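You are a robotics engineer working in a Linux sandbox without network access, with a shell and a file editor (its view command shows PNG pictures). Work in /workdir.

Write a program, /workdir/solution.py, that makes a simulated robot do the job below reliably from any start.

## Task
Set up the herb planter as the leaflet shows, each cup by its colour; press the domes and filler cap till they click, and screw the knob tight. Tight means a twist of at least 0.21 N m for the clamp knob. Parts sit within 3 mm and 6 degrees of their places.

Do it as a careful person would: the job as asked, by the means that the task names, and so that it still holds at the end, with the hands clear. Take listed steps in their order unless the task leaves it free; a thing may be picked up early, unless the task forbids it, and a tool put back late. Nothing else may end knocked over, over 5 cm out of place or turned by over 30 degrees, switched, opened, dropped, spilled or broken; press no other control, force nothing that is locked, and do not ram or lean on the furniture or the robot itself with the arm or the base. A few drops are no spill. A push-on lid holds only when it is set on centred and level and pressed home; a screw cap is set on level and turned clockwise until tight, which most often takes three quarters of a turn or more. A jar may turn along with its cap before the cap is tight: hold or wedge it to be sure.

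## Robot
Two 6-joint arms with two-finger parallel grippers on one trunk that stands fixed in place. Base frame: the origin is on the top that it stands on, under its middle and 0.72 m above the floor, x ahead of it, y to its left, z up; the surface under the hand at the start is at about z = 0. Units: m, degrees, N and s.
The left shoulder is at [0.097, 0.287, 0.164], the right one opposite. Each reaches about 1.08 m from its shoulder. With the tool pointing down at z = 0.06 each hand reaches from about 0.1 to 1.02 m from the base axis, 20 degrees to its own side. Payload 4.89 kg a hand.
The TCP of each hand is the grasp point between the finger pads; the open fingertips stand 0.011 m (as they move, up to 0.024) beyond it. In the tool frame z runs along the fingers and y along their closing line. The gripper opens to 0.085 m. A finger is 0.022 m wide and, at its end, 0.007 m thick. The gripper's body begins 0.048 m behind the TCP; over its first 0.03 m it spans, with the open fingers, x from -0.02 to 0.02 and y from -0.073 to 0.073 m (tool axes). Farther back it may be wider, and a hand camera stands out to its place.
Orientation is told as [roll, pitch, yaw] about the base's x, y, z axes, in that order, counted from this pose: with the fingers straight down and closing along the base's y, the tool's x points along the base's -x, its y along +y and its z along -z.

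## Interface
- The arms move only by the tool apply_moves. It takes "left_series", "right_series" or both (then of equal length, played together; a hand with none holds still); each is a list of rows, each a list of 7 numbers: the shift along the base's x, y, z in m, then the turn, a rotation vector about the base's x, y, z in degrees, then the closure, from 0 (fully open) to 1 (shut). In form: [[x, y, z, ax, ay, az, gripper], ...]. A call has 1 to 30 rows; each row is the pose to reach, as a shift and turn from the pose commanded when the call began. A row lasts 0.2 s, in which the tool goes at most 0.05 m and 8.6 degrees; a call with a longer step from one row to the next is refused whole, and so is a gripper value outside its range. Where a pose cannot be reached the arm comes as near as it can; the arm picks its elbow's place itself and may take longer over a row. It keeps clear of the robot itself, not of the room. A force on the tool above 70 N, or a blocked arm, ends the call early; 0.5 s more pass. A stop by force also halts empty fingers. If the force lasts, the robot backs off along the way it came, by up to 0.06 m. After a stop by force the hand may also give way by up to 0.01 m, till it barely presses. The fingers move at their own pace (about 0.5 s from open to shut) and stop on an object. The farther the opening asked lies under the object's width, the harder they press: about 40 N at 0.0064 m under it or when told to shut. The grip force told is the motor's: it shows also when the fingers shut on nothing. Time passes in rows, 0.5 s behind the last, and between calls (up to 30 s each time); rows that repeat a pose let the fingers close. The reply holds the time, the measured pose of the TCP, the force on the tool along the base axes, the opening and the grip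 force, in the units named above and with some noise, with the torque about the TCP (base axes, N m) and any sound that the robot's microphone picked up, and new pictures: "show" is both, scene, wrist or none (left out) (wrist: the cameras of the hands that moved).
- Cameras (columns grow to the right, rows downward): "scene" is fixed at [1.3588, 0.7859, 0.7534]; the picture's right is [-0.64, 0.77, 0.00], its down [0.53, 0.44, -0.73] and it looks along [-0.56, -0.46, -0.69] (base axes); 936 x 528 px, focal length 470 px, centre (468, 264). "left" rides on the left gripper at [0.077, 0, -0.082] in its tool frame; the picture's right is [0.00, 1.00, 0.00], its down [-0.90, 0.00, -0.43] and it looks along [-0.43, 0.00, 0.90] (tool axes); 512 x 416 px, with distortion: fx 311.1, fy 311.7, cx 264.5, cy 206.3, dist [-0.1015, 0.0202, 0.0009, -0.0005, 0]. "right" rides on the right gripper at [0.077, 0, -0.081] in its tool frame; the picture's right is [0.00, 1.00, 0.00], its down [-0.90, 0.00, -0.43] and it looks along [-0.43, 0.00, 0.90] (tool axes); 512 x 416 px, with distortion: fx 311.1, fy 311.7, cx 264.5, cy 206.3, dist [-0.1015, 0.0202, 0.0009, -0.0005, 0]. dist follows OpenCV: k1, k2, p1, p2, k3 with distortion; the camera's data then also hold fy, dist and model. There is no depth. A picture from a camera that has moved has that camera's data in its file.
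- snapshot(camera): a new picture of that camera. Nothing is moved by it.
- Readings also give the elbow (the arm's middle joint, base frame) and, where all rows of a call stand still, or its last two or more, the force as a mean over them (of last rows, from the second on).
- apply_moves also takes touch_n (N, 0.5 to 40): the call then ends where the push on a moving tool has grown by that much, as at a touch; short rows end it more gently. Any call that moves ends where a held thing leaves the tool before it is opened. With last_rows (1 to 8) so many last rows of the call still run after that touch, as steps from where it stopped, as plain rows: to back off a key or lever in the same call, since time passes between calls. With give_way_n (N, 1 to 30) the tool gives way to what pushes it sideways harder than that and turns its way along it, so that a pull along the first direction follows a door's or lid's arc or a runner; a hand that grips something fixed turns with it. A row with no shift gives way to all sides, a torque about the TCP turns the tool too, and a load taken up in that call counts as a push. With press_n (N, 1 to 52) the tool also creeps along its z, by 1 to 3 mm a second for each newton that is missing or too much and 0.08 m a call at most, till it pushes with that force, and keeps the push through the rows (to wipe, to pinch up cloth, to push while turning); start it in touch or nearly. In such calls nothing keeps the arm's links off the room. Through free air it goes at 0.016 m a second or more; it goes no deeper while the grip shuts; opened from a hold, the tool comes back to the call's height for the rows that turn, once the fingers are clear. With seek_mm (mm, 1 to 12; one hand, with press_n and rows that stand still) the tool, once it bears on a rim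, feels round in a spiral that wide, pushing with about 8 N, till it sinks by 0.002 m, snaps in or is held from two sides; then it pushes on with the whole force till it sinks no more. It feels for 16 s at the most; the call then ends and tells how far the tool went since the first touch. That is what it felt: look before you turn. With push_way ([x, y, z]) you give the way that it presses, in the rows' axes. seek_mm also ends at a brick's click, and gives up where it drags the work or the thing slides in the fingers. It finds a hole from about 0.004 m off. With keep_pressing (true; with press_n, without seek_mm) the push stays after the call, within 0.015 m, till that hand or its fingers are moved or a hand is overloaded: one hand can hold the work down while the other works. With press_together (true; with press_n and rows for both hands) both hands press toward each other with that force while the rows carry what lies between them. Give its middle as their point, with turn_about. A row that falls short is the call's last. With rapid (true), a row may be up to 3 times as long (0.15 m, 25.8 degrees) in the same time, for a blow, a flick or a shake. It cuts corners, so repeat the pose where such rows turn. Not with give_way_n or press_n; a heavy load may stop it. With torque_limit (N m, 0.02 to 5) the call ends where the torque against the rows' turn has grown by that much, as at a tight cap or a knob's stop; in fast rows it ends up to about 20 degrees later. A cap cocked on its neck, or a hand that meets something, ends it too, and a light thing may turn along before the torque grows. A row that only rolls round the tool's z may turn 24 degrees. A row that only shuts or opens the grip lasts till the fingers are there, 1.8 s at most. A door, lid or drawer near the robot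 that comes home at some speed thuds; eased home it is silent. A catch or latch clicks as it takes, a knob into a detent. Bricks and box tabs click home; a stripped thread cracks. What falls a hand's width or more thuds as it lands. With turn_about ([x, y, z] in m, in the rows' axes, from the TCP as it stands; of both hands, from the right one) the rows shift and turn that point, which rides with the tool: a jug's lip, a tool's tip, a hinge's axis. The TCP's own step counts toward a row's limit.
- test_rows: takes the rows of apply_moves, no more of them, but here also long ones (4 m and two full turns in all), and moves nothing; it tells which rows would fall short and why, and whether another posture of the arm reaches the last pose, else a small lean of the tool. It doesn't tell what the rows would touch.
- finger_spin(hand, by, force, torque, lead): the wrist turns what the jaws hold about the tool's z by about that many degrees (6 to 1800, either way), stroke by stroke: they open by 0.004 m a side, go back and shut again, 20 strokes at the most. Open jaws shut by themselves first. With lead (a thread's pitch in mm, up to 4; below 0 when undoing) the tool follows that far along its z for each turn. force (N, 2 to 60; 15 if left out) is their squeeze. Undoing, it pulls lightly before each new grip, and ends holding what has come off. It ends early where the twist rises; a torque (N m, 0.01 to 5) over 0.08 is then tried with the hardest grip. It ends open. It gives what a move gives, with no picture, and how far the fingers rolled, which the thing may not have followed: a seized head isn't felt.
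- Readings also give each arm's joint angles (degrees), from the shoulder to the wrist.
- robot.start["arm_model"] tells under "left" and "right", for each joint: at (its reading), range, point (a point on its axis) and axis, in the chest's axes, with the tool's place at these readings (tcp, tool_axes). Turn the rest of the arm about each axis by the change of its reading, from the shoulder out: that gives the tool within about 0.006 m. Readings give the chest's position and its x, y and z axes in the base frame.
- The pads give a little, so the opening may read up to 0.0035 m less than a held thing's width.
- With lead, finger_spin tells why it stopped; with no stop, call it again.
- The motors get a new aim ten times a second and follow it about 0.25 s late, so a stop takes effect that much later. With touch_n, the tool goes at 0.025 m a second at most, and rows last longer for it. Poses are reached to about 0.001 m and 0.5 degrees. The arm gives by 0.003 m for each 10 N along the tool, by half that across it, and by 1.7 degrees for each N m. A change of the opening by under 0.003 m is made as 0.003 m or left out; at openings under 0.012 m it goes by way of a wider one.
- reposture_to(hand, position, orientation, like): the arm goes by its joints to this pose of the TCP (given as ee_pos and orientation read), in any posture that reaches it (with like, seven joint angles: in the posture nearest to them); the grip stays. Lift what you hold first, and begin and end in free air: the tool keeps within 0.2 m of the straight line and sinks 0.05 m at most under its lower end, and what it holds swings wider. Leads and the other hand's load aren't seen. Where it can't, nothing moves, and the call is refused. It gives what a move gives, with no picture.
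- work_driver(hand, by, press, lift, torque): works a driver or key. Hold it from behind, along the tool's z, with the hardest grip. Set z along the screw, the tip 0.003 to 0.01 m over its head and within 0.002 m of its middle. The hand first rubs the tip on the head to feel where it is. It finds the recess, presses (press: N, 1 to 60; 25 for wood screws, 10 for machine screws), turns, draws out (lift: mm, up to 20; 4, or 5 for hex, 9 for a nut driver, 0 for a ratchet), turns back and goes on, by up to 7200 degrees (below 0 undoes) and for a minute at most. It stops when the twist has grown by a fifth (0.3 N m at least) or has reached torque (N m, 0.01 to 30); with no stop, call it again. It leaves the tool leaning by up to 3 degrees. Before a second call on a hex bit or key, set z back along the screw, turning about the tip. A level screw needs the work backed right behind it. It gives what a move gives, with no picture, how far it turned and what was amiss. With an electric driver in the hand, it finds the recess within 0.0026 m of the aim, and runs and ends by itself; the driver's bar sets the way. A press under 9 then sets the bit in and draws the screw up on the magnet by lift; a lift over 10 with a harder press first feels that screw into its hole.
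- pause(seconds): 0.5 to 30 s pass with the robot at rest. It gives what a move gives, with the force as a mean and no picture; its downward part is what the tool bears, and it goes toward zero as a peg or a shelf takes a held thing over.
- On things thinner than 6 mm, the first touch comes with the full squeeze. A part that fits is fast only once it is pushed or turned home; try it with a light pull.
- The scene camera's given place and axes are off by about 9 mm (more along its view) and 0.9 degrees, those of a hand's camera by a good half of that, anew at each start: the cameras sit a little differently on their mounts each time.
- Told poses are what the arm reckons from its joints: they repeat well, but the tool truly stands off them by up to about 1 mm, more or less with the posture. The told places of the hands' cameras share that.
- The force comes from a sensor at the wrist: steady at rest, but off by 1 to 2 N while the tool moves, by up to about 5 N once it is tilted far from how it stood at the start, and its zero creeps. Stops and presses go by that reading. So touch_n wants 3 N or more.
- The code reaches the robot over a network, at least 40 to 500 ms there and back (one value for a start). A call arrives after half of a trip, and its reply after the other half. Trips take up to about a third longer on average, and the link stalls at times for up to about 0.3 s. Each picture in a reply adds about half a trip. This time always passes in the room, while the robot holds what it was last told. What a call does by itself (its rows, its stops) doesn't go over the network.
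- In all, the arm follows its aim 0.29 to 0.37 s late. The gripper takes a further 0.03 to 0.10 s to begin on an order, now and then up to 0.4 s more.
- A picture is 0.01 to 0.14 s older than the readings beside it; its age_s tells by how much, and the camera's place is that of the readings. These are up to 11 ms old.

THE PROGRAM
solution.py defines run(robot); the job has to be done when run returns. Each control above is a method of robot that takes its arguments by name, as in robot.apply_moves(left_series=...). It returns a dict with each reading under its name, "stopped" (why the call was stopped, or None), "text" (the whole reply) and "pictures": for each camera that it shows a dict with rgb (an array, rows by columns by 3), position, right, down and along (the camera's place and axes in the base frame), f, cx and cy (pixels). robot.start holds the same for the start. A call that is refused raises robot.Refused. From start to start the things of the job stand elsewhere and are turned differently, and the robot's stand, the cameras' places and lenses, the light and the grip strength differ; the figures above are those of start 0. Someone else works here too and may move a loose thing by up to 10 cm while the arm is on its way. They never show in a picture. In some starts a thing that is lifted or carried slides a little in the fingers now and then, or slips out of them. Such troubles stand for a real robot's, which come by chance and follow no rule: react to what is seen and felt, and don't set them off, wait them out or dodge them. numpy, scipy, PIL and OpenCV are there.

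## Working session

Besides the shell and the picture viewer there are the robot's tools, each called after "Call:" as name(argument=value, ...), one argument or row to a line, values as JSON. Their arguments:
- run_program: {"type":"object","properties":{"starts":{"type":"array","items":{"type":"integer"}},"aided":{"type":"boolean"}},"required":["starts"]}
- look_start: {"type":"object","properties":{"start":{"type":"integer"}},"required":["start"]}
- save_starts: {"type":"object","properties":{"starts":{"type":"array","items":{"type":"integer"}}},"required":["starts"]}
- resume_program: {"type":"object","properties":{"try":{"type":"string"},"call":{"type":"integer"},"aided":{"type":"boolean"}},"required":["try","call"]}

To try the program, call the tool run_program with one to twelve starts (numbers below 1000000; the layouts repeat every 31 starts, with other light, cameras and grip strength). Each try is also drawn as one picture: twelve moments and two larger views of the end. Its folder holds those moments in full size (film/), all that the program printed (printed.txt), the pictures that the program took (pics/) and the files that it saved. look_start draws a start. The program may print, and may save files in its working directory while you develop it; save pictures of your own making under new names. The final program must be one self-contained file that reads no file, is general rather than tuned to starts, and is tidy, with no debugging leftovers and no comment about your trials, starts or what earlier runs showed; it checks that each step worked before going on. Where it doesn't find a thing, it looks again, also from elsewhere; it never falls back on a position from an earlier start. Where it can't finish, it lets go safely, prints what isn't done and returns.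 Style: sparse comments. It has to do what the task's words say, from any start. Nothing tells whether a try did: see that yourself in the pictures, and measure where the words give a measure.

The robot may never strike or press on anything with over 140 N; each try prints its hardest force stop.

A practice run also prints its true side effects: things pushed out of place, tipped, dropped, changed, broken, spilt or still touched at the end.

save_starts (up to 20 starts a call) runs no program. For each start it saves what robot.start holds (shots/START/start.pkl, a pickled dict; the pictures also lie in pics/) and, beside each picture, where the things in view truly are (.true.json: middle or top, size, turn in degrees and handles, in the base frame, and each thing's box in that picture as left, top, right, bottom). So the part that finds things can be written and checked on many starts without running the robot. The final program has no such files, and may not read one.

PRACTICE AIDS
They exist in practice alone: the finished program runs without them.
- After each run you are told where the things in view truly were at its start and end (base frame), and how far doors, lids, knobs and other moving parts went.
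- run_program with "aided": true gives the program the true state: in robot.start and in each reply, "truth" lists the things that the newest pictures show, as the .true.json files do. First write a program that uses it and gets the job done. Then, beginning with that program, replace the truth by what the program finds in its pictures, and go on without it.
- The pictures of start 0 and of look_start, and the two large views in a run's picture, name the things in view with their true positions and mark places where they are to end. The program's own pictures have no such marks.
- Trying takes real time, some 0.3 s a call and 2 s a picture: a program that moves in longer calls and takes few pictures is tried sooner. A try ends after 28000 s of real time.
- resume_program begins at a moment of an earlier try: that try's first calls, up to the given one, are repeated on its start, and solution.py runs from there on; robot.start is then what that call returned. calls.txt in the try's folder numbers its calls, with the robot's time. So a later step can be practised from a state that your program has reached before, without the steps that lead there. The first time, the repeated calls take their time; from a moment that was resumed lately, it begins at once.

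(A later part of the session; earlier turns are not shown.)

```bash
cd /workdir && cat src/h_plan.py
```

```text
# ---------------------------------------------------------------- planning

HOVER, LIFT, FAR = 0.08, 0.045, 0.05
PILLARS = Shape([lathe((70, 0), (70, 900), x=0, y=0)], step=900)


class Seat:
    """Where a part belongs, in the frame of the thing that takes it (lengths in mm).

    depth: how far it goes in; pitch: the most that the tool may lean on it; drop: how early it may be let go;
    clicks: it has to be pressed home; peek: from where over the rim it is aimed."""

    def __init__(self, part, host, place, depth, pitch=0, drop=0, clicks=False, peek=(0, 0, 25)):
        self.part, self.host, self.place, self.pitch, self.clicks = part, host, place, pitch, clicks
        self.depth, self.drop, self.peek = depth * MM, drop * MM, np.array(peek) * MM


class Grip:
    """A tool pose on a thing, with the thing's width there and the opening to come with."""

    def __init__(self, tool, point, width, opening, direct, cost):
        self.tool, self.point, self.width, self.opening = tool, point, width, opening
        self.direct, self.cost = direct, cost


def holds(kind):
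    """Ways to hold a thing, in its own frame: places, axes, grip points, widths and how poor each is."""
    rows = []
    for number, (point, width, bite, line) in enumerate(kind.grips):
        lines = circle(1000, 0, n=48) if line is None else np.array([line, -line])
        pitches = np.arange(-180, 180, 7.5)
        y = np.repeat(lines, len(pitches), 0)
        z = turn(y * np.tile(pitches, len(lines))[:, None]) @ (X if y[0, 2] else -Z)
        x, ones = np.cross(y, z), np.ones(len(y))
        for slide, depth, cost in ((0, bite, 0), (0, 3.5, 5), (5, 4, 8), (-5, 4, 8), (7, 2.5, 25), (-7, 2.5, 25)):
            p = (point + slide * x + depth * z) * MM - fingertip(width * MM) * z
            rows.append((p, np.stack([x, y, z], -1), np.outer(ones, point) * MM, ones * width * MM,
                         ones * (cost + 40 * (number > 0 and not kind.period))))
    return [np.concatenate(column) for column in zip(*rows)]


def stack(poses):
    return np.array([pose.p for pose in poses]), np.array([pose.R for pose in poses])


def degrees_of(cosine):
    return np.degrees(np.arccos(np.clip(cosine, -1, 1)))


class Planner:
    def __init__(self, world, arm):
        self.world, self.arm = world, arm
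        self.blocked, self.leaflet_margin = [], 0.004
        self.own_base = Shape([lathe((85, 0), (85, 240), x=arm.base[0] / MM, y=arm.base[1] / MM)], step=900)

    def gaps(self, centres, radii, skip=(), extra=()):
        """For each row of balls, the least gap to the table and the things, up to FAR."""
        radii = np.broadcast_to(radii, centres.shape[:-1])
        gap = np.minimum(centres[..., 2] - radii, FAR)
        bodies = [(t.kind.body, t.pose) for t in self.world.things if t not in skip]
        for body, pose in bodies + [(shape, Pose()) for shape in extra]:
            local = pose.local(centres)
            outside = np.maximum(np.abs(local - body.middle) - np.ptp(body.corners, axis=0) / 2, 0)
            bound = np.sqrt(np.sum(outside ** 2, -1)) - radii
            near = bound < gap
            if near.any():
                gap[near] = np.minimum(gap[near], np.maximum(bound[near], body.distance(local[near]) - radii[near]))
        return gap.min(-1)

    def room(self, p, R, width, skip=(), held=None):
        """The gap that arm, gripper and load keep in each of these tool poses; -1 where it is out of reach."""
        p, R = np.reshape(p, (-1, 3)), np.reshape(R, (-1, 3, 3))
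        joints = self.arm.inverse(p, R)
        room, good = np.full(len(p), -1.0), np.flatnonzero(~np.isnan(joints[:, 0]))
        balls, leaflets = gripper_balls(width), self.world.all("leaflet")
        others = [thing for thing in self.world.things if thing not in leaflets]
        if held:
            thing, hold = held
            skip = [*skip, thing]
            balls = np.vstack([balls, np.c_[hold(thing.shape.outline), np.zeros(len(thing.shape.outline))]])
        for rows in np.array_split(good, len(good) // 250 + 1) if len(good) else ():
            centres = np.einsum("nij,mj->nmi", R[rows], balls[:, :3]) + p[rows, None]
            _, _, links, radii = self.arm.forward(joints[rows])
            room[rows] = np.min([self.gaps(centres, balls[:, 3], skip, (PILLARS, self.own_base)),
                                 self.gaps(links, radii + 0.004, leaflets + ([held[0]] if held else [])),
                                 self.gaps(links, radii + self.leaflet_margin, others)], 0)
        for blocked in self.blocked:
            room[good] = np.minimum(room[good], (np.abs(joints[good] - blocked)[:, :5].max(1) - 2) / 300)
        return room

    def room_along(self, p, R, ways, width, skip=()):
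        """The least gap over shifted copies of tool poses."""
        return np.min([self.room(p + way, R, width, skip) for way in ways], 0)

    def aloft(self, bearing, radius, spin=0, lean=0):
        """A tool pose high over the table."""
        place = self.arm.base * [1, 1, 0] + about_z(bearing) @ [radius, 0, 0.34 if radius < 0.7 else 0.31]
        return Pose(place, about_z(bearing + spin) @ turn([0, -lean, 0]) @ DOWN)

    def goal(self, seat):
        """The pose of a part on its seat, also while what takes it isn't in place yet."""
        host = self.world.one(seat.host)
        if seat.host == "tank" or host and host.home:
            return host.pose @ seat.place
        return self.goal(next(other for other in SEATS if other.part == seat.host)) @ seat.place

    def placing(self, thing, hold, width, seat, near, margin=0.001):
        """The best tool pose that puts a held thing on its seat, if there is one."""
        goal = self.goal(seat)
        p, R = stack([goal @ Pose(R=spin) @ hold.inv for spin in thing.kind.spins])
        ways = [Z * (seat.drop + rise) for rise in (0.003, seat.depth, seat.depth + HOVER)]
        room = self.room_along(p, R, ways, width + 0.01, [thing])
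        twist = self.arm.inverse(p, R)[:, 5]
        cost = np.abs(twist - near[5]) / 20 + np.abs(twist) / 40 - np.minimum(room, 0.012) / MM
        best = np.argmin(np.where(room > margin, cost, np.inf))
        return Pose(p[best], R[best]) if room[best] > margin else None

    def can_do(self, thing, seat):
        """Whether the thing can be picked up, and its seat be reached with the plainest hold."""
        point, width, bite, line = thing.kind.grips[0]
        hold = Pose(np.array(point) * MM + (fingertip(width * MM) - bite * MM) * Z, about_z(90) @ DOWN).inv
        near = np.zeros(6)
        return self.placing(thing, hold, width * MM, seat, near) is not None and self.grip(thing, seat, near) is not None

    def grip(self, thing, seat, near):
        """The best way to pick a thing up for its seat, from a hand that stands at the joint angles `near`."""
        pose = thing.kind.plain(thing.pose)
        p, R, points, widths, cost = holds(thing.kind)
        pitch = degrees_of(-R[:, 2, 2])
        p, R = pose(p), pose.R @ R
        tilt, roll = degrees_of(-R[:, 2, 2]), np.abs(90 - degrees_of(R[:, 2, 1]))
        joints = self.arm.inverse(p, R)
        stages = (pitch > seat.pitch + 1).astype(int) + (pitch > 61) + (pitch > 136)
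        cost = (cost + 100 * stages + 0.3 * tilt + np.maximum(tilt - 45, 0) + 0.8 * roll + 0.5 * pitch
                + np.abs(joints[:, 5] - near[5]) / 15 + np.maximum(np.abs(joints[:, 5]) - 150, 0) / 3
                + np.maximum(30 - joints[:, 2], 0))
        for missed in thing.missed:
            cost += 15 * ((np.abs(R[:, :, 1] @ missed[:, 1]) > 0.9) & (R[:, :, 2] @ missed[:, 2] > 0.95))
        order = np.flatnonzero((tilt < 76) & ~np.isnan(cost))
        order = order[np.argsort(cost[order])]
        best = (np.inf, None)
        for batch in np.array_split(order, len(order) // 80 + 1):
            if not len(batch) or cost[batch[0]] > best[0]:
                break
            options = []
            for width, spare in [(width, spare) for width in np.unique(widths[batch]) for spare in (0.016, 0.008)]:
                rows, room = self.approachable(thing, p, R, batch[widths[batch] == width], width, width + spare)
                costs = cost[rows] + 8 * (spare < 0.01) + 2 * np.maximum(0.008 - room, 0) / MM
                options += zip(costs, rows, [width + spare] * len(rows))
            for total, k, opening in sorted(options):
                if total >= best[0]:
                    break
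                tool = Pose(p[k], R[k])
                direct = not stages[k] and self.placing(thing, tool.inv @ pose, widths[k], seat, joints[k]) is not None
                total += 100 * (not stages[k] and not direct)
                if total < best[0]:
                    best = total, Grip(tool, pose(points[k]), widths[k], opening, direct, total)
        return best[1]

    def approachable(self, thing, p, R, rows, width, opening):
        """Those rows of tool poses that the open hand can come to and the shut hand can lift from."""
        room = np.full(len(rows), FAR)
        for back, rise, size in ((0, 0, width), (0, 0, opening), (0.025, 0, opening), (0.05, 0, opening),
                                 (HOVER, 0, opening), (0, LIFT, width)):
            room = np.minimum(room, self.room(p[rows] - back * R[rows, :, 2] + rise * Z, R[rows], size, [thing]))
            rows, room = rows[room > 0.001], room[room > 0.001]
        balls = gripper_balls(opening)
        centres = thing.pose.local(np.einsum("nij,mj->nmi", R[rows], balls[:, :3]) + p[rows, None])
        keep = (thing.shape.distance(centres) - balls[:, 3]).min(1, initial=1) > 0.001
        return rows[keep], room[keep]

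    @contextlib.contextmanager
    def foreseeing(self, seat):
        """Lets the post and the lamp stand where they will by the time of a seat's step."""
        world, things = self.world, self.world.things
        world.things = things + [Thing(KINDS[s.part], self.goal(s)) for s in SEATS[-3:SEATS.index(seat)]
                                 if not any(thing.home for thing in world.all(s.part))]
        yield
        world.things = things

    def handy(self, seat):
        """Whether a part will be easy to take when its step has come."""
        thing = self.world.one(seat.part)
        if not (thing and thing.score):
            return False
        with self.foreseeing(seat):
            grip = self.grip(thing, seat, np.zeros(6))
        return bool(grip and grip.direct and (seat.part == "lamp" or spread(thing.middle, self.arm.base) < 0.82))

    def resting_places(self, thing, hold, width, here, near):
        """Tool poses that set a held thing down on free ground, as upright as the grip allows."""
        world, kind = self.world, thing.kind
        xy = grid(world.centre, 0.5, 0.025).reshape(-1, 2)
        reach, size = spread(xy, self.arm.base[:2]), 0.03 + kind.shape.size / 2
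        xy = xy[(world.inset(xy) > size + 0.02) & (reach > 0.42) & (reach < 0.8)]
        ground = world.ground(xy, 0.02, [thing])
        rim = world.ground(xy[:, None] + circle(size / MM, 0, n=8)[:, :2], 0.02, [thing])
        balls = with_height(xy, ground)[:, None] + np.outer([size + 0.001, size + 0.06], Z)
        gaps = self.gaps(balls, np.array([size, size + 0.03]), [thing])
        cost = spread(xy, here.p[:2]) + 2 * np.abs(spread(xy, self.arm.base[:2]) - 0.68)
        cost += 20 * ground
        cost[(gaps < 0) | (rim != ground[:, None]).any(1)] = np.inf
        upright = angle_between(hold.axis, -Z) < 62
        rests = kind.rests[:1] if upright and kind.rests[0][2, 2] > 0.9 else [r for r in kind.rests if abs(r[2, 2]) < 0.5]
        turns = np.array([about_z(yaw) @ rest @ spin for rest in rests or kind.rests for spin in kind.spins
                          for yaw in (range(0, 360, 30) if kind.period or abs(rest[2, 2]) < 0.5 else [0])])
        tools = turns @ hold.R.T
        tilt = degrees_of(-tools[:, 2, 2])
        turns, tilt = turns[tilt < tilt.min() + 8], tilt[tilt < tilt.min() + 8]
        while np.isfinite(cost.min()):
            k = cost.argmin()
            cost[spread(xy, xy[k]) < 0.04] = np.inf
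            p, R = stack([kind.lying(turned, *xy[k], ground[k]) @ hold.inv for turned in turns])
            room = self.room_along(p, R, [0.003 * Z, HOVER * Z, -HOVER * R[:, :, 2]], width + 0.012, [thing])
            outward = turns[:, :2, 2] @ unit(xy[k] - self.arm.base[:2])
            swing = np.abs(self.arm.inverse(p, R)[:, 5] - near[5])
            poor = np.where(room > 0, tilt + 20 * outward + swing / 15 - np.minimum(room, 0.01) / MM, np.inf)
            if np.isfinite(poor.min()):
                yield Pose(p[poor.argmin()], R[poor.argmin()])

    def resting_place(self, thing, hold, width, here, near, seat):
        """Of the nearest resting places, one where the thing can be taken best for its seat."""
        kept, options = thing.pose, []
        for tool in itertools.islice(self.resting_places(thing, hold, width, here, near), 12):
            thing.pose = tool @ hold
            with self.foreseeing(seat):
                grip = self.grip(thing, seat, self.arm.inverse(tool.p, tool.R)[0])
            options.append((grip.cost + 3 * len(options) if grip else np.inf, len(options), tool))
            if min(options)[0] < 3 * len(options) + (20 if thing.pose.tilt < 30 else 150):
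                break
        thing.pose = kept
        note("resting", [round(float(o[0])) if o[0] < 1e9 else None for o in options])  # dev
        return min(options)[2] if options else None

    def viewpoint(self, point, distance, width, near, eyes=(), held=None):
        """A tool pose near the joint angles `near` from which the camera sees a point from a new side."""
        bearing = heading(point - self.arm.base)
        R = np.array([about_z(bearing) @ turn([0, -lean, 0]) @ about_z(spin) @ DOWN
                      for lean in (0, 15, 30, 45, -15) for spin in range(0, 360, 20)])
        eye = point - distance * R @ CAMERA.axis
        p = eye - R @ CAMERA.p
        room = self.room(p, R, width, held=held)
        cost = np.abs(self.arm.inverse(p, R) - near).max(1) + degrees_of((eye - point)[:, 2] / distance)
        cost += 2 * np.maximum(0.04 - room, 0) / MM
        cost += 300 * (self.gaps(np.linspace(point + 0.16 * (eye - point), eye, 25, axis=1), 0.0) < 0.004)
        for other in eyes:
            cost += 8 * np.maximum(25 - degrees_of((eye - point) @ unit(other - point) / distance), 0)
        best = np.argmin(np.where(room > 0.012, cost, np.inf))
        return Pose(p[best], R[best]) if room[best] > 0.012 else None

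    def leaflet_grip(self, leaflet, goal):
        """The most central pinch of the leaflet's top edge, in its frame, that can carry it to a goal."""
        down, start = unit([0, -140, -267.5]), leaflet.pose
        across, grips, costs = np.cross(down, X), [], []
        for shift, lean, spin in itertools.product(range(-160, 161, 40), range(-60, 61, 15), (0, 180)):
            R = turn(lean * across) @ np.c_[X, across, down] @ about_z(spin)
            grips.append(Pose(np.array([shift, 141.5, 267.5]) * MM + 0.012 * (down - R[:, 2]), R))
            costs.append(abs(shift) + abs(lean))
        room, twists = FAR, []
        for pose in (goal, start):
            leaflet.pose = pose
            p, R = stack([pose @ grip for grip in grips])
            room = np.minimum(room, self.room_along(p, R, [0 * Z, -LIFT * R[:, :, 2]], 0.035))
            twists.append(self.arm.inverse(p, R)[:, 5])
        costs += 20 * np.maximum(0.006 - room, 0) / MM
        costs[(room < -0.002) | (np.ptp(twists, axis=0) > 90)] = np.inf
        return grips[costs.argmin()] if np.isfinite(costs.min()) else None

    def leaflet_fits(self, leaflet, pose):
        """Whether the leaflet would stand on the table there, touching nothing."""
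        points = pose(LEAFLET.points)
        others = [t for t in self.world.things if t is not leaflet]
        gaps = [t.shape.distance(t.pose.local(points)).min() for t in others]
        gaps += [LEAFLET.distance(pose.local(t.pose(t.shape.outline))).min() for t in others]
        gaps += [shape.distance(points).min() - 0.02 for shape in (PILLARS, self.own_base)]
        return min(gaps) > 0.002 and self.world.inset(pose([0, 0.09, 0])) > 0

    def leaflet_goal(self, leaflet, jobs):
        """The nearest place for the leaflet that frees the most of these parts."""
        start = leaflet.pose
        barred = [job for job in jobs if not self.can_do(*job)]
        leaflet.pose = start.shifted(Z)
        barred, best = [job for job in barred if self.can_do(*job)], (0, None)
        for way in [far * unit(d) for far in (0.02, 0.05, 0.08, 0.11, 0.14, 0.18) for d in (Y, Y + X, Y - X)]:
            leaflet.pose, goal = start, start @ Pose(way + 0.02 * unit(way))
            if best[0] < len(barred) and self.leaflet_fits(leaflet, goal) and self.leaflet_grip(leaflet, goal):
                leaflet.pose = start @ Pose(way)
                best = max(best, (sum(self.can_do(*job) for job in barred), goal), key=lambda b: b[0])
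        leaflet.pose = start
        note("make_way", [t.name for t, _ in barred], best[0], best[1] and start.local(best[1].p) / MM)  # dev
        return best[1]

    def path(self, start, goal, width, held, joints):
        """Poses from start to goal: the joints' own way, each pose raised as far as the things need."""
        ends = self.arm.inverse(*stack([start, goal]))
        if np.isnan(ends[0, 0]):
            ends[0] = joints
        if np.isnan(ends).any():
            return None
        p, R, _, _ = self.arm.forward(np.linspace(*ends, 60))
        turns = Rotation.from_matrix(R[1:] @ R[:-1].swapaxes(1, 2)).magnitude()
        way = np.r_[0, np.cumsum(np.maximum(spread(p[1:], p[:-1]) / 0.025, turns / 0.13) + 1e-6)]
        shares = np.interp(np.linspace(0, way[-1], int(way[-1]) + 2), way, np.linspace(0, 1, 60))
        p, R, _, _ = self.arm.forward(ends[0] + np.outer(shares, ends[1] - ends[0]))
        levels = np.unique(np.r_[np.arange(0.06, 0.47, 0.02), start.p[2], goal.p[2]])
        places = with_height(np.repeat(p[:, None, :2], len(levels), 1), levels)
        room = self.room(places, np.repeat(R, len(levels), 0), width, held=held).reshape(len(p), -1)
        toll = 1 + (10 * levels if held else 0) + (np.maximum(FAR * (0.6 if held else 1) - room, 0) / 0.005) ** 2
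        first, last = np.searchsorted(levels, [start.p[2], goal.p[2]])
        toll[room < 0.002] *= 3
        toll[room < np.clip(min(room[0, first], room[-1, last]) - 0.001, -0.008, 0.002)] = np.inf
        for column, level in ((0, first), (-1, last)):
            if room[column, level] > -1:
                tight = np.isinf(toll[column]) & (room[column] > -1) & (np.abs(levels - levels[level] - 0.02) < 0.021)
                toll[column, tight] = 600
        cells = cheapest(toll, levels, (0, first), (len(p) - 1, last))
        return cells and [Pose(places[cell], R[cell[0]]) for cell in cells[1:-1]] + [goal]


def cheapest(toll, levels, start, goal):
    """The cheapest way through a table of columns and levels."""
    queue, came = [(0.0, start, None)], {}
    while queue:
        total, cell, before = heapq.heappop(queue)
        if cell in came:
            continue
        came[cell] = before
        if cell == goal:
            cells = [cell]
            while came[cells[-1]]:
                cells.append(came[cells[-1]])
            return cells[::-1]
        for across, up in ((1, 0), (1, 1), (1, -1), (0, 1), (0, -1)):
            column, level = cell[0] + across, cell[1] + up
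            if column < len(toll) and 0 <= level < len(levels) and np.isfinite(toll[column, level]):
                length = np.hypot(across, (levels[level] - levels[cell[1]]) / 0.02)
                heapq.heappush(queue, (total + length * toll[column, level], (column, level), cell))
    return None
```

```bash
cd /workdir && cat src/g_find.py
```

```text
# ---------------------------------------------------------------- finding things

class Thing:
    def __init__(self, kind, pose, score=0.0):
        self.kind, self.shape, self.name, self.pose, self.score = kind, kind.shape, kind.name, pose, score
        self.home, self.failures, self.missed = False, 0, []

    @property
    def middle(self):
        return self.pose(self.shape.middle)


def evidence(views, tint, points):
    """The mean, over the pictures that show them, of a colour at these points."""
    total, count = np.zeros((2,) + points.shape[:-1])
    for view in views:
        uv = view.project(points)
        seen = sample(view.clear, uv)
        total += sample(view.tint(tint), uv) * seen
        count += seen
    return total / 255 / (count + 0.3)


def grid(centre, half, cell):
    steps = np.arange(-round(half / cell), round(half / cell) + 1) * cell
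    return np.stack(np.meshgrid(centre[0] + steps, centre[1] + steps, indexing="ij"), -1)


def with_height(xy, z):
    return np.concatenate([xy, np.broadcast_to(z, xy.shape[:-1])[..., None]], -1)


def contrast(views, kind, pose, blockers):
    """How much more of its colour lies just inside a thing's outline than outside."""
    gains = []
    for view in views:
        eye, shape = view.pose.p, kind.shape
        index, outline = shape.visible(pose.local(eye))
        index = index[outline]
        points = pose(shape.points[index])
        uv = view.project(points)
        along = view.project(points + shape.tangents[index] @ pose.R.T * MM) - uv
        out = along[:, ::-1] * [1, -1] / (np.linalg.norm(along, axis=1, keepdims=True) + 1e-9)
        bulge = view.project(points + (shape.first + shape.second)[index] @ pose.R.T * MM) - uv
        width = max(2.5, 0.0024 * view.focal[0] / np.linalg.norm(eye - pose(shape.middle)))
        out *= np.where(np.sum(out * bulge, 1) < 0, -width, width)[:, None]
        keep = view.shows(points) & (sample(view.clear, uv + out) > 0)
        for other, place in blockers:
            keep &= ~other.crossings(place.local(points), place.local(eye))[0]
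        gains += list(view.excess(kind.edge_tint, uv - out, uv + out)[keep])
    return np.sum(gains) / (len(gains) + 5)


def deck_way_round(views, pose):
    """Of the deck's two ways round, the one whose filler hole lies where the pictures show no white."""
    poses = [pose, pose @ Pose(R=about_z(180))]
    whites = [np.concatenate([sample(v.tint("white"), v.project(hole))[v.shows(hole)] for v in views])
              for hole in (p(circle(5, DECK_THICK, *FILLER_HOLE, n=8)) for p in poses)]
    return poses[int(min(map(len, whites)) > 0 and whites[1].mean() < whites[0].mean() - 50)]


def in_fingers(view, kind, tool, pose, pivot):
    """Fits a held thing, which may have slid down or swung about a pivot between the pads."""
    shape, across = kind.shape, tool.R[:, 1]
    down = unit(across * across[2] - Z)

    def fitted(start, slack=(4, 1, 4, 1, 9, 0.5), reaches=(20, 14, 9, 6, 4, 3, 2)):
        return Thing(kind, *fit([view], shape, start, slack, reaches, kind.edge_tint, axes=tool.R, pivot=pivot))

    best, free = fitted(pose, (0.8, 0.5, 0.8, 0.4, 1, 0.5), (6, 4, 3, 2, 2)), fitted(pose)
    note("hold", kind.name, *[f"{tool.local(t.pose.p) / MM - tool.local(pose.p) / MM} {turn_of(t.pose.R @ pose.R.T) @ across:.1f} {t.score:.2f}" for t in (best, free)])  # dev
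    shift = np.linalg.norm(view.project(free.pose(shape.outline)) - view.project(best.pose(shape.outline)), axis=1)
    best = free if free.score > best.score + 0.07 and shift.max() > 2.5 else best
    if best.score < 0.5:
        swung = [Pose(pivot, turn(swing * across)) @ Pose(-pivot) @ pose for swing in (0, 20, 45, 70, 100, -20, -45, -70, -100)]
        fits = [fitted(start.shifted(slide * down)) for start in swung for slide in (0, 0.009, 0.018, 0.027, -0.009)
                if start(shape.centre)[2] < pose(shape.centre)[2] + 0.014 and shape.distance(start.local(pivot - slide * down)) < 0.009]
        other = max(fits, key=lambda thing: thing.score)
        note("hold search", kind.name, tool.local(other.pose.p) / MM - tool.local(pose.p) / MM, f"{turn_of(other.pose.R @ pose.R.T) @ across:.1f} {other.score:.2f}")  # dev
        best = other if other.score > max(best.score + 0.15, free.score + 0.05, 0.47) else best
    return best


class World:
    """What is known of the things on the table."""

    def __init__(self, base):
        self.things, self.base, self.edges = [], base, None
        self.centre, self.reach = base[:2] + [0.5, -0.04], 0.72

    def map_table(self, views):
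        xy = grid(self.centre, self.reach + 0.15, 0.01)
        labels, _ = ndimage.label(ndimage.binary_opening(evidence(views, "table", with_height(xy, 0)) > 0.6,
                                                         np.ones((3, 3))))
        self.edges = ConvexHull(xy[(np.bincount(labels.ravel()) > 20)[labels] & (labels > 0)]).equations

    def inset(self, xy):
        """How far points lie inside the table's edge."""
        return -(xy[..., :2] @ self.edges[:, :2].T + self.edges[:, 2]).max(-1)

    def all(self, name):
        return [thing for thing in self.things if thing.name == name]

    def one(self, name):
        return next(iter(self.all(name)), None)

    def ground(self, xy, under=1.0, skip=()):
        """The height of the surface that a loose thing would lie on."""
        z = np.zeros(np.shape(xy)[:-1])
        for thing in self.things:
            top = thing.pose.p[2] + {"tray": 0.008, "stand": 0.008, "deck": 0.005, "tank": 0.004}.get(thing.name, 9)
            if top < under and thing not in skip:
                low, high = np.vstack(thing.shape.solids[0]).min(0), np.vstack(thing.shape.solids[0]).max(0)
                local = thing.pose.local(with_height(np.asarray(xy), top))
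                z = np.where(((local > low) & (local < high))[..., :2].all(-1), np.maximum(z, top), z)
        return z

    def resting(self, kind, pose, skip):
        """The poses that a thing may settle in about a given one, also across the edge of a board."""
        middle = pose(kind.shape.middle)
        R = kind.nearest_rest(pose)[1]
        if kind.level:
            return [kind.lying(R, *middle[:2], kind.floor)]
        flat = kind.lying(R, *middle[:2], 0)
        points, middle, under = flat(kind.shape.points), flat(kind.shape.centre), middle[2] + 0.01
        points = points[points[:, 2] < 0.012]
        rises = self.ground(points[:, :2], under, skip) - points[:, 2]
        if np.ptp(rises + points[:, 2]) < MM:
            return [flat.shifted(rises.max() * Z)]
        poses = []
        for offset in (0 * X, X, Y, -X, -Y):
            plane = linprog([*(0.002 + kind.shape.size / 25) * offset[:2], 1], -with_height(points[:, :2] - middle[:2], 1), -rises,
                            bounds=[(-0.45, 0.45)] * 2 + [(-1, 1)]).x
            leaning = Pose(middle, align(Z, [-plane[0], -plane[1], 1])) @ Pose(-middle) @ flat
            corners = leaning(kind.shape.points)
            if all(apart(kind, leaning, other)[1] > 3 for other in poses):
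                poses.append(leaning.shifted((self.ground(corners[:, :2], under, skip) - corners[:, 2]).max() * Z))
        return poses

    def unlikeliness(self, kind, pose, skip):
        """A penalty for a pose that floats, is sunk into the ground or leans on nothing."""
        points = pose(kind.shape.points[::3])
        heights = points[:, 2] - self.ground(points[:, :2], pose(kind.shape.middle)[2] + 0.01, skip)
        gaps = np.min([t.kind.body.distance(t.pose.local(points)) for t in self.things if t not in skip]
                      + [points[:, 2] + 1], 0)
        loose = min(heights.min(), max(gaps.min(), 0)) if heights.min() > 0 else -np.percentile(heights, 3)
        leaning = all(angle_between(pose.axis, rest.axis) > 7 for rest in self.resting(kind, pose, skip))
        return 0.03 * np.clip(loose / MM - 1.5, 0, 8) + 0.15 * (leaning and gaps[heights > 0.005].min(initial=1) > 0.003)

    def blockers(self, point, radius, views, skip=()):
        """Things that may hide some of a ball from these pictures."""
        found = []
        for thing in self.things:
            if thing in skip or thing.name == "stand" and thing.shape.distance(thing.pose.local(point)) < 0:
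                continue
            lines = np.vstack([np.linspace(point, view.pose.p, 40) for view in views])
            if thing.kind.body.distance(thing.pose.local(lines)).min() < radius:
                found.append((thing.kind.body, thing.pose))
        return found

    def best_views(self, views, kind, pose, skip=(), most=5):
        """The nearest pictures that show a thing well."""
        points = pose(kind.shape.probes(2 * MM, 30)[0])
        ranked = []
        for view in views:
            seen = view.shows(points)
            if seen.mean() > 0.25:
                for shape, place in self.blockers(pose(kind.shape.middle), kind.shape.radius, [view], skip):
                    seen &= ~shape.crossings(place.local(points), place.local(view.pose.p))[0]
                if seen.mean() > 0.25:
                    ranked.append((seen.mean() / np.linalg.norm(view.pose.p - points.mean(0)), len(ranked), view))
        return [view for *_, view in sorted(ranked, reverse=True)[:most]]

    def refine(self, kind, pose, views, skip=(), play=5.0, reaches=(6, 4, 3, 2, 2)):
        """Fits a thing as it rests flat and, if that explains the pictures clearly worse, leaning on something."""
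        views = self.best_views(views, kind, pose, skip)
        if not views:
            return Thing(kind, pose)
        middle = pose(kind.shape.middle)
        blockers = self.blockers(middle, kind.shape.radius, views, skip)

        def fitted(start, slack, handicap):
            result, score = fit(views, kind.shape, start, slack, reaches, kind.edge_tint, blockers)
            if kind.edge_tint:
                score = np.sqrt(score * max(contrast(views, kind, result, blockers), 0.02))
            if kind is KINDS["deck"]:
                result = deck_way_round(views, result)
            return Thing(kind, result, score - handicap - kind.doubt * (kind.nearest_rest(result)[0] > 0))

        rests = self.resting(kind, pose, skip)
        spin = 0 if kind.period == 0 and abs(kind.nearest_rest(pose)[1][2, 2]) > 0.99 else 2 * play
        sway = [2 * (angle_between(rest.axis, kind.nearest_rest(rest)[1][:, 2]) > 1) for rest in rests]
        best = max((fitted(rest, [play, play, 0.4, s, s, spin], 0) for rest, s in zip(rests, sway)), key=lambda t: t.score)
        if kind.level:
            best.pose.p[2] = rests[0].p[2]
        if kind.level or best.score > 0.85:
            return best
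        leaning = all(np.linalg.norm(r.p - pose.p) > 0.002 or angle_between(r.axis, pose.axis) > 3 for r in rests)
        free = fitted(pose if leaning else best.pose, [play, play, play, 9, 9, spin], 0.05)
        free.score -= self.unlikeliness(kind, free.pose, skip)
        return max(best, free, key=lambda thing: thing.score)

    def spots(self, kind, views, centre, reach, most, skip):
        """Places where the pictures agree on a patch of the thing's colour and size."""
        shape = kind.shape
        cell = np.clip(shape.size / 16, 4 * MM, 16 * MM)
        xy = grid(centre, reach, cell)
        low = kind.lying(kind.rests[0], 0, 0, 0)(shape.middle)[2]
        points = with_height(xy, kind.floor + low if kind.level else self.ground(xy, skip=skip) + min(low, 0.02))
        patch = evidence(views, kind.tint, points)
        blur = max(np.ptp(shape.corners, axis=0)[:2].min() / 4 / cell, 0.8)
        patch = ndimage.gaussian_filter(patch, blur) - 0.8 * ndimage.gaussian_filter(patch, 3 * blur)
        peaks = (patch == ndimage.maximum_filter(patch, int(2.5 * blur) * 2 + 1)) & (patch > 0.03)
        peaks &= (self.inset(xy) > -0.03) & (spread(xy, self.base[:2]) > 0.2) & (spread(xy, 0) > 0.1) & (xy[..., 0] > 0)
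        for leaflet in set(self.all("leaflet")) - set(skip):
            peaks &= LEAFLET.distance(leaflet.pose.local(with_height(xy, 0.001))) > 0
        return points[peaks][np.argsort(-patch[peaks])][:most]

    def guesses(self, kind, views, spot, rests, skip):
        """The resting poses near a spot that best match where the pictures show the thing's colour."""
        shape = kind.shape
        cell = np.clip(shape.size / 22, 2.5 * MM, 12 * MM)
        half = 8 * cell + shape.radius + 3 * cell
        ground = kind.floor if kind.level else float(self.ground(spot[:2], skip=skip))
        levels = ground + np.arange(0, np.ptp(shape.corners[:, 2]) + (0 if kind.level else 0.03), cell) + cell / 2
        xy = grid(spot, half, cell)
        near = [v for v in views if v.shows(spot + shape.corners[::7] - shape.middle).any()]
        volume = evidence(near, kind.tint, np.stack([with_height(xy, z) for z in levels], 2))
        corner = np.r_[xy[0, 0], levels[0]]
        shifts = with_height(grid((0, 0), 8, 1), 0).reshape(-1, 3).astype(int)
        found = []
        for k, rest in enumerate(rests):
            period = kind.period if abs(rest[2, 2]) > 0.99 else 360
            for yaw in np.arange(0, max(period, 1), 7.5 if shape.size > 0.1 else 15):
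                pose = kind.lying(about_z(yaw) @ rest, *spot[:2], ground)
                means = []
                for probes in shape.probes(cell):
                    index = np.round((pose(probes) - corner) / cell).astype(int)
                    index[:, 2] = np.clip(index[:, 2], 0, len(levels) - 1)
                    means.append(volume[tuple(np.moveaxis(index + shifts[:, None], -1, 0))].mean(1))
                score = means[0] - 0.8 * means[1]
                found.append((score.max(), k, pose.shifted(shifts[score.argmax()] * cell)))
        distinct = []
        for score, k, pose in sorted(found, key=lambda f: -f[0]):
            rivals = [other for _, rest, other in distinct if rest == k]
            if len(rivals) < (2 if len(rests) > 1 else 3) and all(apart(kind, pose, o)[1] > 40 for o in rivals):
                distinct.append((score, k, pose))
        return [(score, pose) for score, _, pose in distinct if not self.taken(kind, pose, skip)]

    def taken(self, kind, pose, skip=()):
        """Whether a known thing already fills this place."""
        points = pose(kind.shape.probes(3 * MM, 40)[0])
        return any(np.mean(thing.kind.body.distance(thing.pose.local(points)) < 0.001) > 0.45 for thing in self.things
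                   if thing not in skip and (kind.level or thing.kind.tint != "wood"))

    def second_thoughts(self, thing, views, skip):
        """Tries the poses that look much alike: any rest of a squat thing, a lying post shifted or reversed."""
        kind, middle, poses = thing.kind, thing.shape.middle, []
        if kind.shape.size < 0.03 and 0.3 < thing.score < 0.8:
            turns = [about_z(yaw) @ rest for rest in kind.rests for yaw in range(0, 360, 30 if rest[2, 0] ** 2 > 0.5 else 360)]
            poses = [Pose(thing.middle, R) @ Pose(-middle) for R in turns]
        elif kind.name == "post" and thing.score < 0.6 and thing.pose.tilt > 60:
            poses = [thing.pose @ Pose(middle + shift * Z, turn(flip * X)) @ Pose(-middle)
                     for shift in np.arange(-0.06, 0.061, 0.008) for flip in (0, 180)]
        return max([thing] + [self.refine(kind, pose, views, skip) for pose in poses], key=lambda t: t.score)

    def examine(self, kind, views, spot, guesses, skip):
        """The best fit among first guesses; where that is poor, among leaning and shifted ones too."""
        large = kind.shape.size > 0.1

        def best(poses, *others):
            reaches = (14, 9, 6, 4, 3, 2) if large else (6, 4, 3, 2)
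            fits = [self.refine(kind, pose, views, skip, 10 if large else 5, reaches) for pose in poses]
            return max(fits + list(others), key=lambda t: t.score)

        thing = best([pose for score, pose in guesses if score > 0.55 * guesses[0][0]])
        thing = self.second_thoughts(thing, views, skip)
        if thing.score < 0.6 and guesses[0][0] > 0.15:
            if large:
                poses = [thing.pose @ Pose(kind.shape.size / 8 * d) for d in (0 * X, X, -X, Y, -Y)]
                poses.append(thing.pose @ Pose(2 * kind.shape.solids[0][0].mean(0) * [1, 1, 0], about_z(180)))
            else:
                leans = [turn([0, tilt, 0]) for tilt in (18, 45, 135)]
                poses = [thing.pose] + [pose for _, pose in self.guesses(kind, views, spot, leans, skip)[:3]]
            thing = best(poses, thing)
        return thing

    def search(self, kind, views, centre, reach, count=1, skip=()):
        """The best matches for a kind of thing among those not yet known."""
        options = [(spot, self.guesses(kind, views, spot, kind.rests, skip))
                   for spot in self.spots(kind, views, centre, reach, count + 5, skip)]
        options = sorted([o for o in options if o[1]], key=lambda o: -o[1][0][0])
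        found = []
        for spot, guesses in options:
            sure = sum(thing.score > 0.55 for thing in found) >= count
            if guesses[0][0] < (0.7 * options[count - 1][1][0][0] if sure else 0.08):
                break
            if any(t.score > 0.55 and spread(t.middle, guesses[0][1](kind.shape.middle)) < 0.015 for t in found):
                continue
            thing = self.examine(kind, views, spot, guesses, skip)
            twins = [t for t in found if spread(t.middle, thing.middle) < 0.015 + kind.shape.size / 10]
            if not self.taken(kind, thing.pose, skip) and all(t.score < thing.score for t in twins):
                found = [t for t in found if t not in twins] + [thing]
        return sorted([t for t in found if t.score > 0.25], key=lambda thing: -thing.score)[:count]

    def well_seen(self, thing, views):
        return max(view.shows(thing.pose(thing.shape.outline)).mean() for view in views) > 0.6

    def planter(self):
        return [thing for thing in self.things if thing.home or thing.name == "tank"]

    def anchor(self):
        """The part by which the planter is followed."""
        return next((thing for thing in self.things if thing.kind is SEATED_DECK), self.one("tank"))

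    def put(self, thing, pose):
        """Gives a thing a new pose; the tank and the parts in it move as one."""
        motion = pose @ thing.pose.inv
        motion.R = turn(turn_of(motion.R))
        for other in self.planter() if thing in self.planter() else [thing]:
            other.pose = motion @ other.pose

    def track(self, thing, views):
        """Finds a thing again, where it was or, in the newest picture, nearby."""
        found = self.refine(thing.kind, thing.pose, views, [thing], reaches=(9, 6, 4, 3, 2, 2))
        found = self.second_thoughts(found, views, [thing])
        if found.score < 0.5:
            skip = self.planter() if thing in self.planter() else [thing]
            others = self.search(thing.kind, views if thing.kind.level else views[-1:], thing.middle, 0.15, 1, skip)
            note("track", thing.name, f"{found.score:.2f}", [((t.middle - thing.middle) / MM, round(t.pose.tilt), round(float(t.score), 2)) for t in others])  # dev
            found = next((t for t in others if t.score > max(found.score + 0.1, 0.38)), found)
        twins = [t for t in self.all(thing.name) if t is not thing and spread(t.middle, found.middle) < 0.015]
        if found.score < 0.25 or twins:
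            return False
        if thing.kind is SEATED_DECK and abs(wrap(found.pose.yaw - thing.pose.yaw)) > 90:
            found.pose = found.pose @ Pose(R=about_z(180))
        self.put(thing, found.pose)
        thing.score = found.score
        return True

    def refit(self, thing, views, slack, reaches=(6, 4, 3, 2, 2), **options):
        """Fits a part of the planter about its known pose; returns the pose and how well the pictures confirm it."""
        blockers = self.blockers(thing.middle, thing.shape.radius, views, [thing])
        return fit(views, thing.shape, thing.pose, slack, reaches, thing.kind.edge_tint, blockers, **options)

    def fix_host(self, seat, views):
        """Refits the planter, and then the part of it that has this seat; tells whether it is there."""
        host = self.one(seat.host)
        for part in dict.fromkeys([self.anchor(), self.one("tank")]):
            pose, score = self.refit(part, views, [1.5, 1.5, 0.6, 0, 0, 1], (9, 6, 4, 3, 2, 2))
            note("anchor", part.name, (pose.p - part.pose.p) / MM, f"{wrap(pose.yaw - part.pose.yaw):.2f} {score:.2f}")  # dev
            if score > 0.35:
                self.put(part, Pose([*pose.p[:2], part.pose.p[2]], pose.R))
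                break
        if host is self.anchor():
            return score > 0.35
        mouth = (host.pose @ seat.place)(seat.depth * Z)
        if host.name == "post":
            pose, own = max((self.refit(host, views, [0.4, 0.4, 0.2, 1, 1, 2], (reach, 6, 4, 3, 2, 2), focus=mouth,
                                        pivot=host.pose(0.02 * Z)) for reach in (6, 11, 18)), key=lambda f: f[1])
        else:
            pose, own = self.refit(host, views, [0.8, 0.8, 0.1, 0, 0, 0], (7, 5, 3, 2, 2),
                                   focus=mouth if host.name == "tank" else None)
        note("host", host.name, ((pose @ seat.place)(seat.depth * Z) - mouth) / MM, f"{wrap(pose.yaw - host.pose.yaw):.2f} {own:.2f}")  # dev
        if own > 0.35:
            host.pose = pose
        return score > 0.35 or own > 0.5

    def post_in_holder(self, views):
        """The post, if the pictures show its edges over the stand's holder; that also tells the stand's way round."""
        options = []
        for stand in self.all("stand"):
            for quarter in range(4):
                start = stand.pose @ Pose(R=about_z(90 * quarter))
                board = self.examine(stand.kind, views, start.p, [(1, start)], [stand]).pose
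                start = board @ at(*POST_HOLDER)
                pose, edges = fit(self.best_views(views, KINDS["post"], start, [stand]), POST, start,
                                  [2, 2, 0.4, 1.5, 1.5, 3], (6, 4, 3, 2), blockers=[(STAND, board)], pivot=start.p)
                options.append((edges, quarter, pose, board))
                if edges > 0.5:
                    break
            edges, _, pose, board = max(options)
            if edges > 0.3:
                stand.pose = board
                return [Thing(KINDS["post"], pose, edges)]
        return []

    def complete(self, views, names):
        """Looks through the pictures for the things of these kinds that aren't known yet."""
        for kind in (KINDS[name] for name in names):
            missing = kind.count - len(self.all(kind.name))
            if missing:
                self.things += (kind.name == "post" and self.post_in_holder(views)
                                or self.search(kind, views, self.centre, self.reach, missing))
            if kind.name == "leaflet":
                for view in views:
                    self.hide_leaflet(view)

    def hide_leaflet(self, view):
        for leaflet in self.all("leaflet"):
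            face = leaflet.pose(np.mgrid[-0.211:0.2111:12j, 0:1:9j].reshape(2, -1).T @ [X, [0, 0.14, 0.2675]])
            face = face[view.pose.local(face)[:, 2] > 0.04]
            if len(face) > 2:
                mask = np.zeros_like(view.clear)
                view.cover(cv2.fillConvexPoly(mask, cv2.convexHull(np.int32(view.project(face))), 1), 0)

    def height_error(self, views):
        """How much too high the pictures put the large things that stand on the table."""
        errors = [fit(self.best_views(views, t.kind, t.pose, [t]), t.shape, t.pose, [4, 4, 6, 0, 0, 2],
                      (6, 4, 3, 2, 2), t.kind.tint)[0].p[2] for t in self.all("tank") + self.all("tray")]
        return np.mean(errors or [0])


def apart(kind, a, b):
    """Distance and angle between two poses of a thing, as far as its symmetry lets one tell."""
    middle = kind.shape.middle
    if kind.period == 0:
        return np.linalg.norm(a(middle) - b(middle)), angle_between(a.axis, b.axis)
    angles = [np.linalg.norm(turn_of(a.R.T @ b.R @ about_z(spin))) for spin in range(0, 360, kind.period)]
    return np.linalg.norm(a(middle) - b(middle)), min(angles)
```

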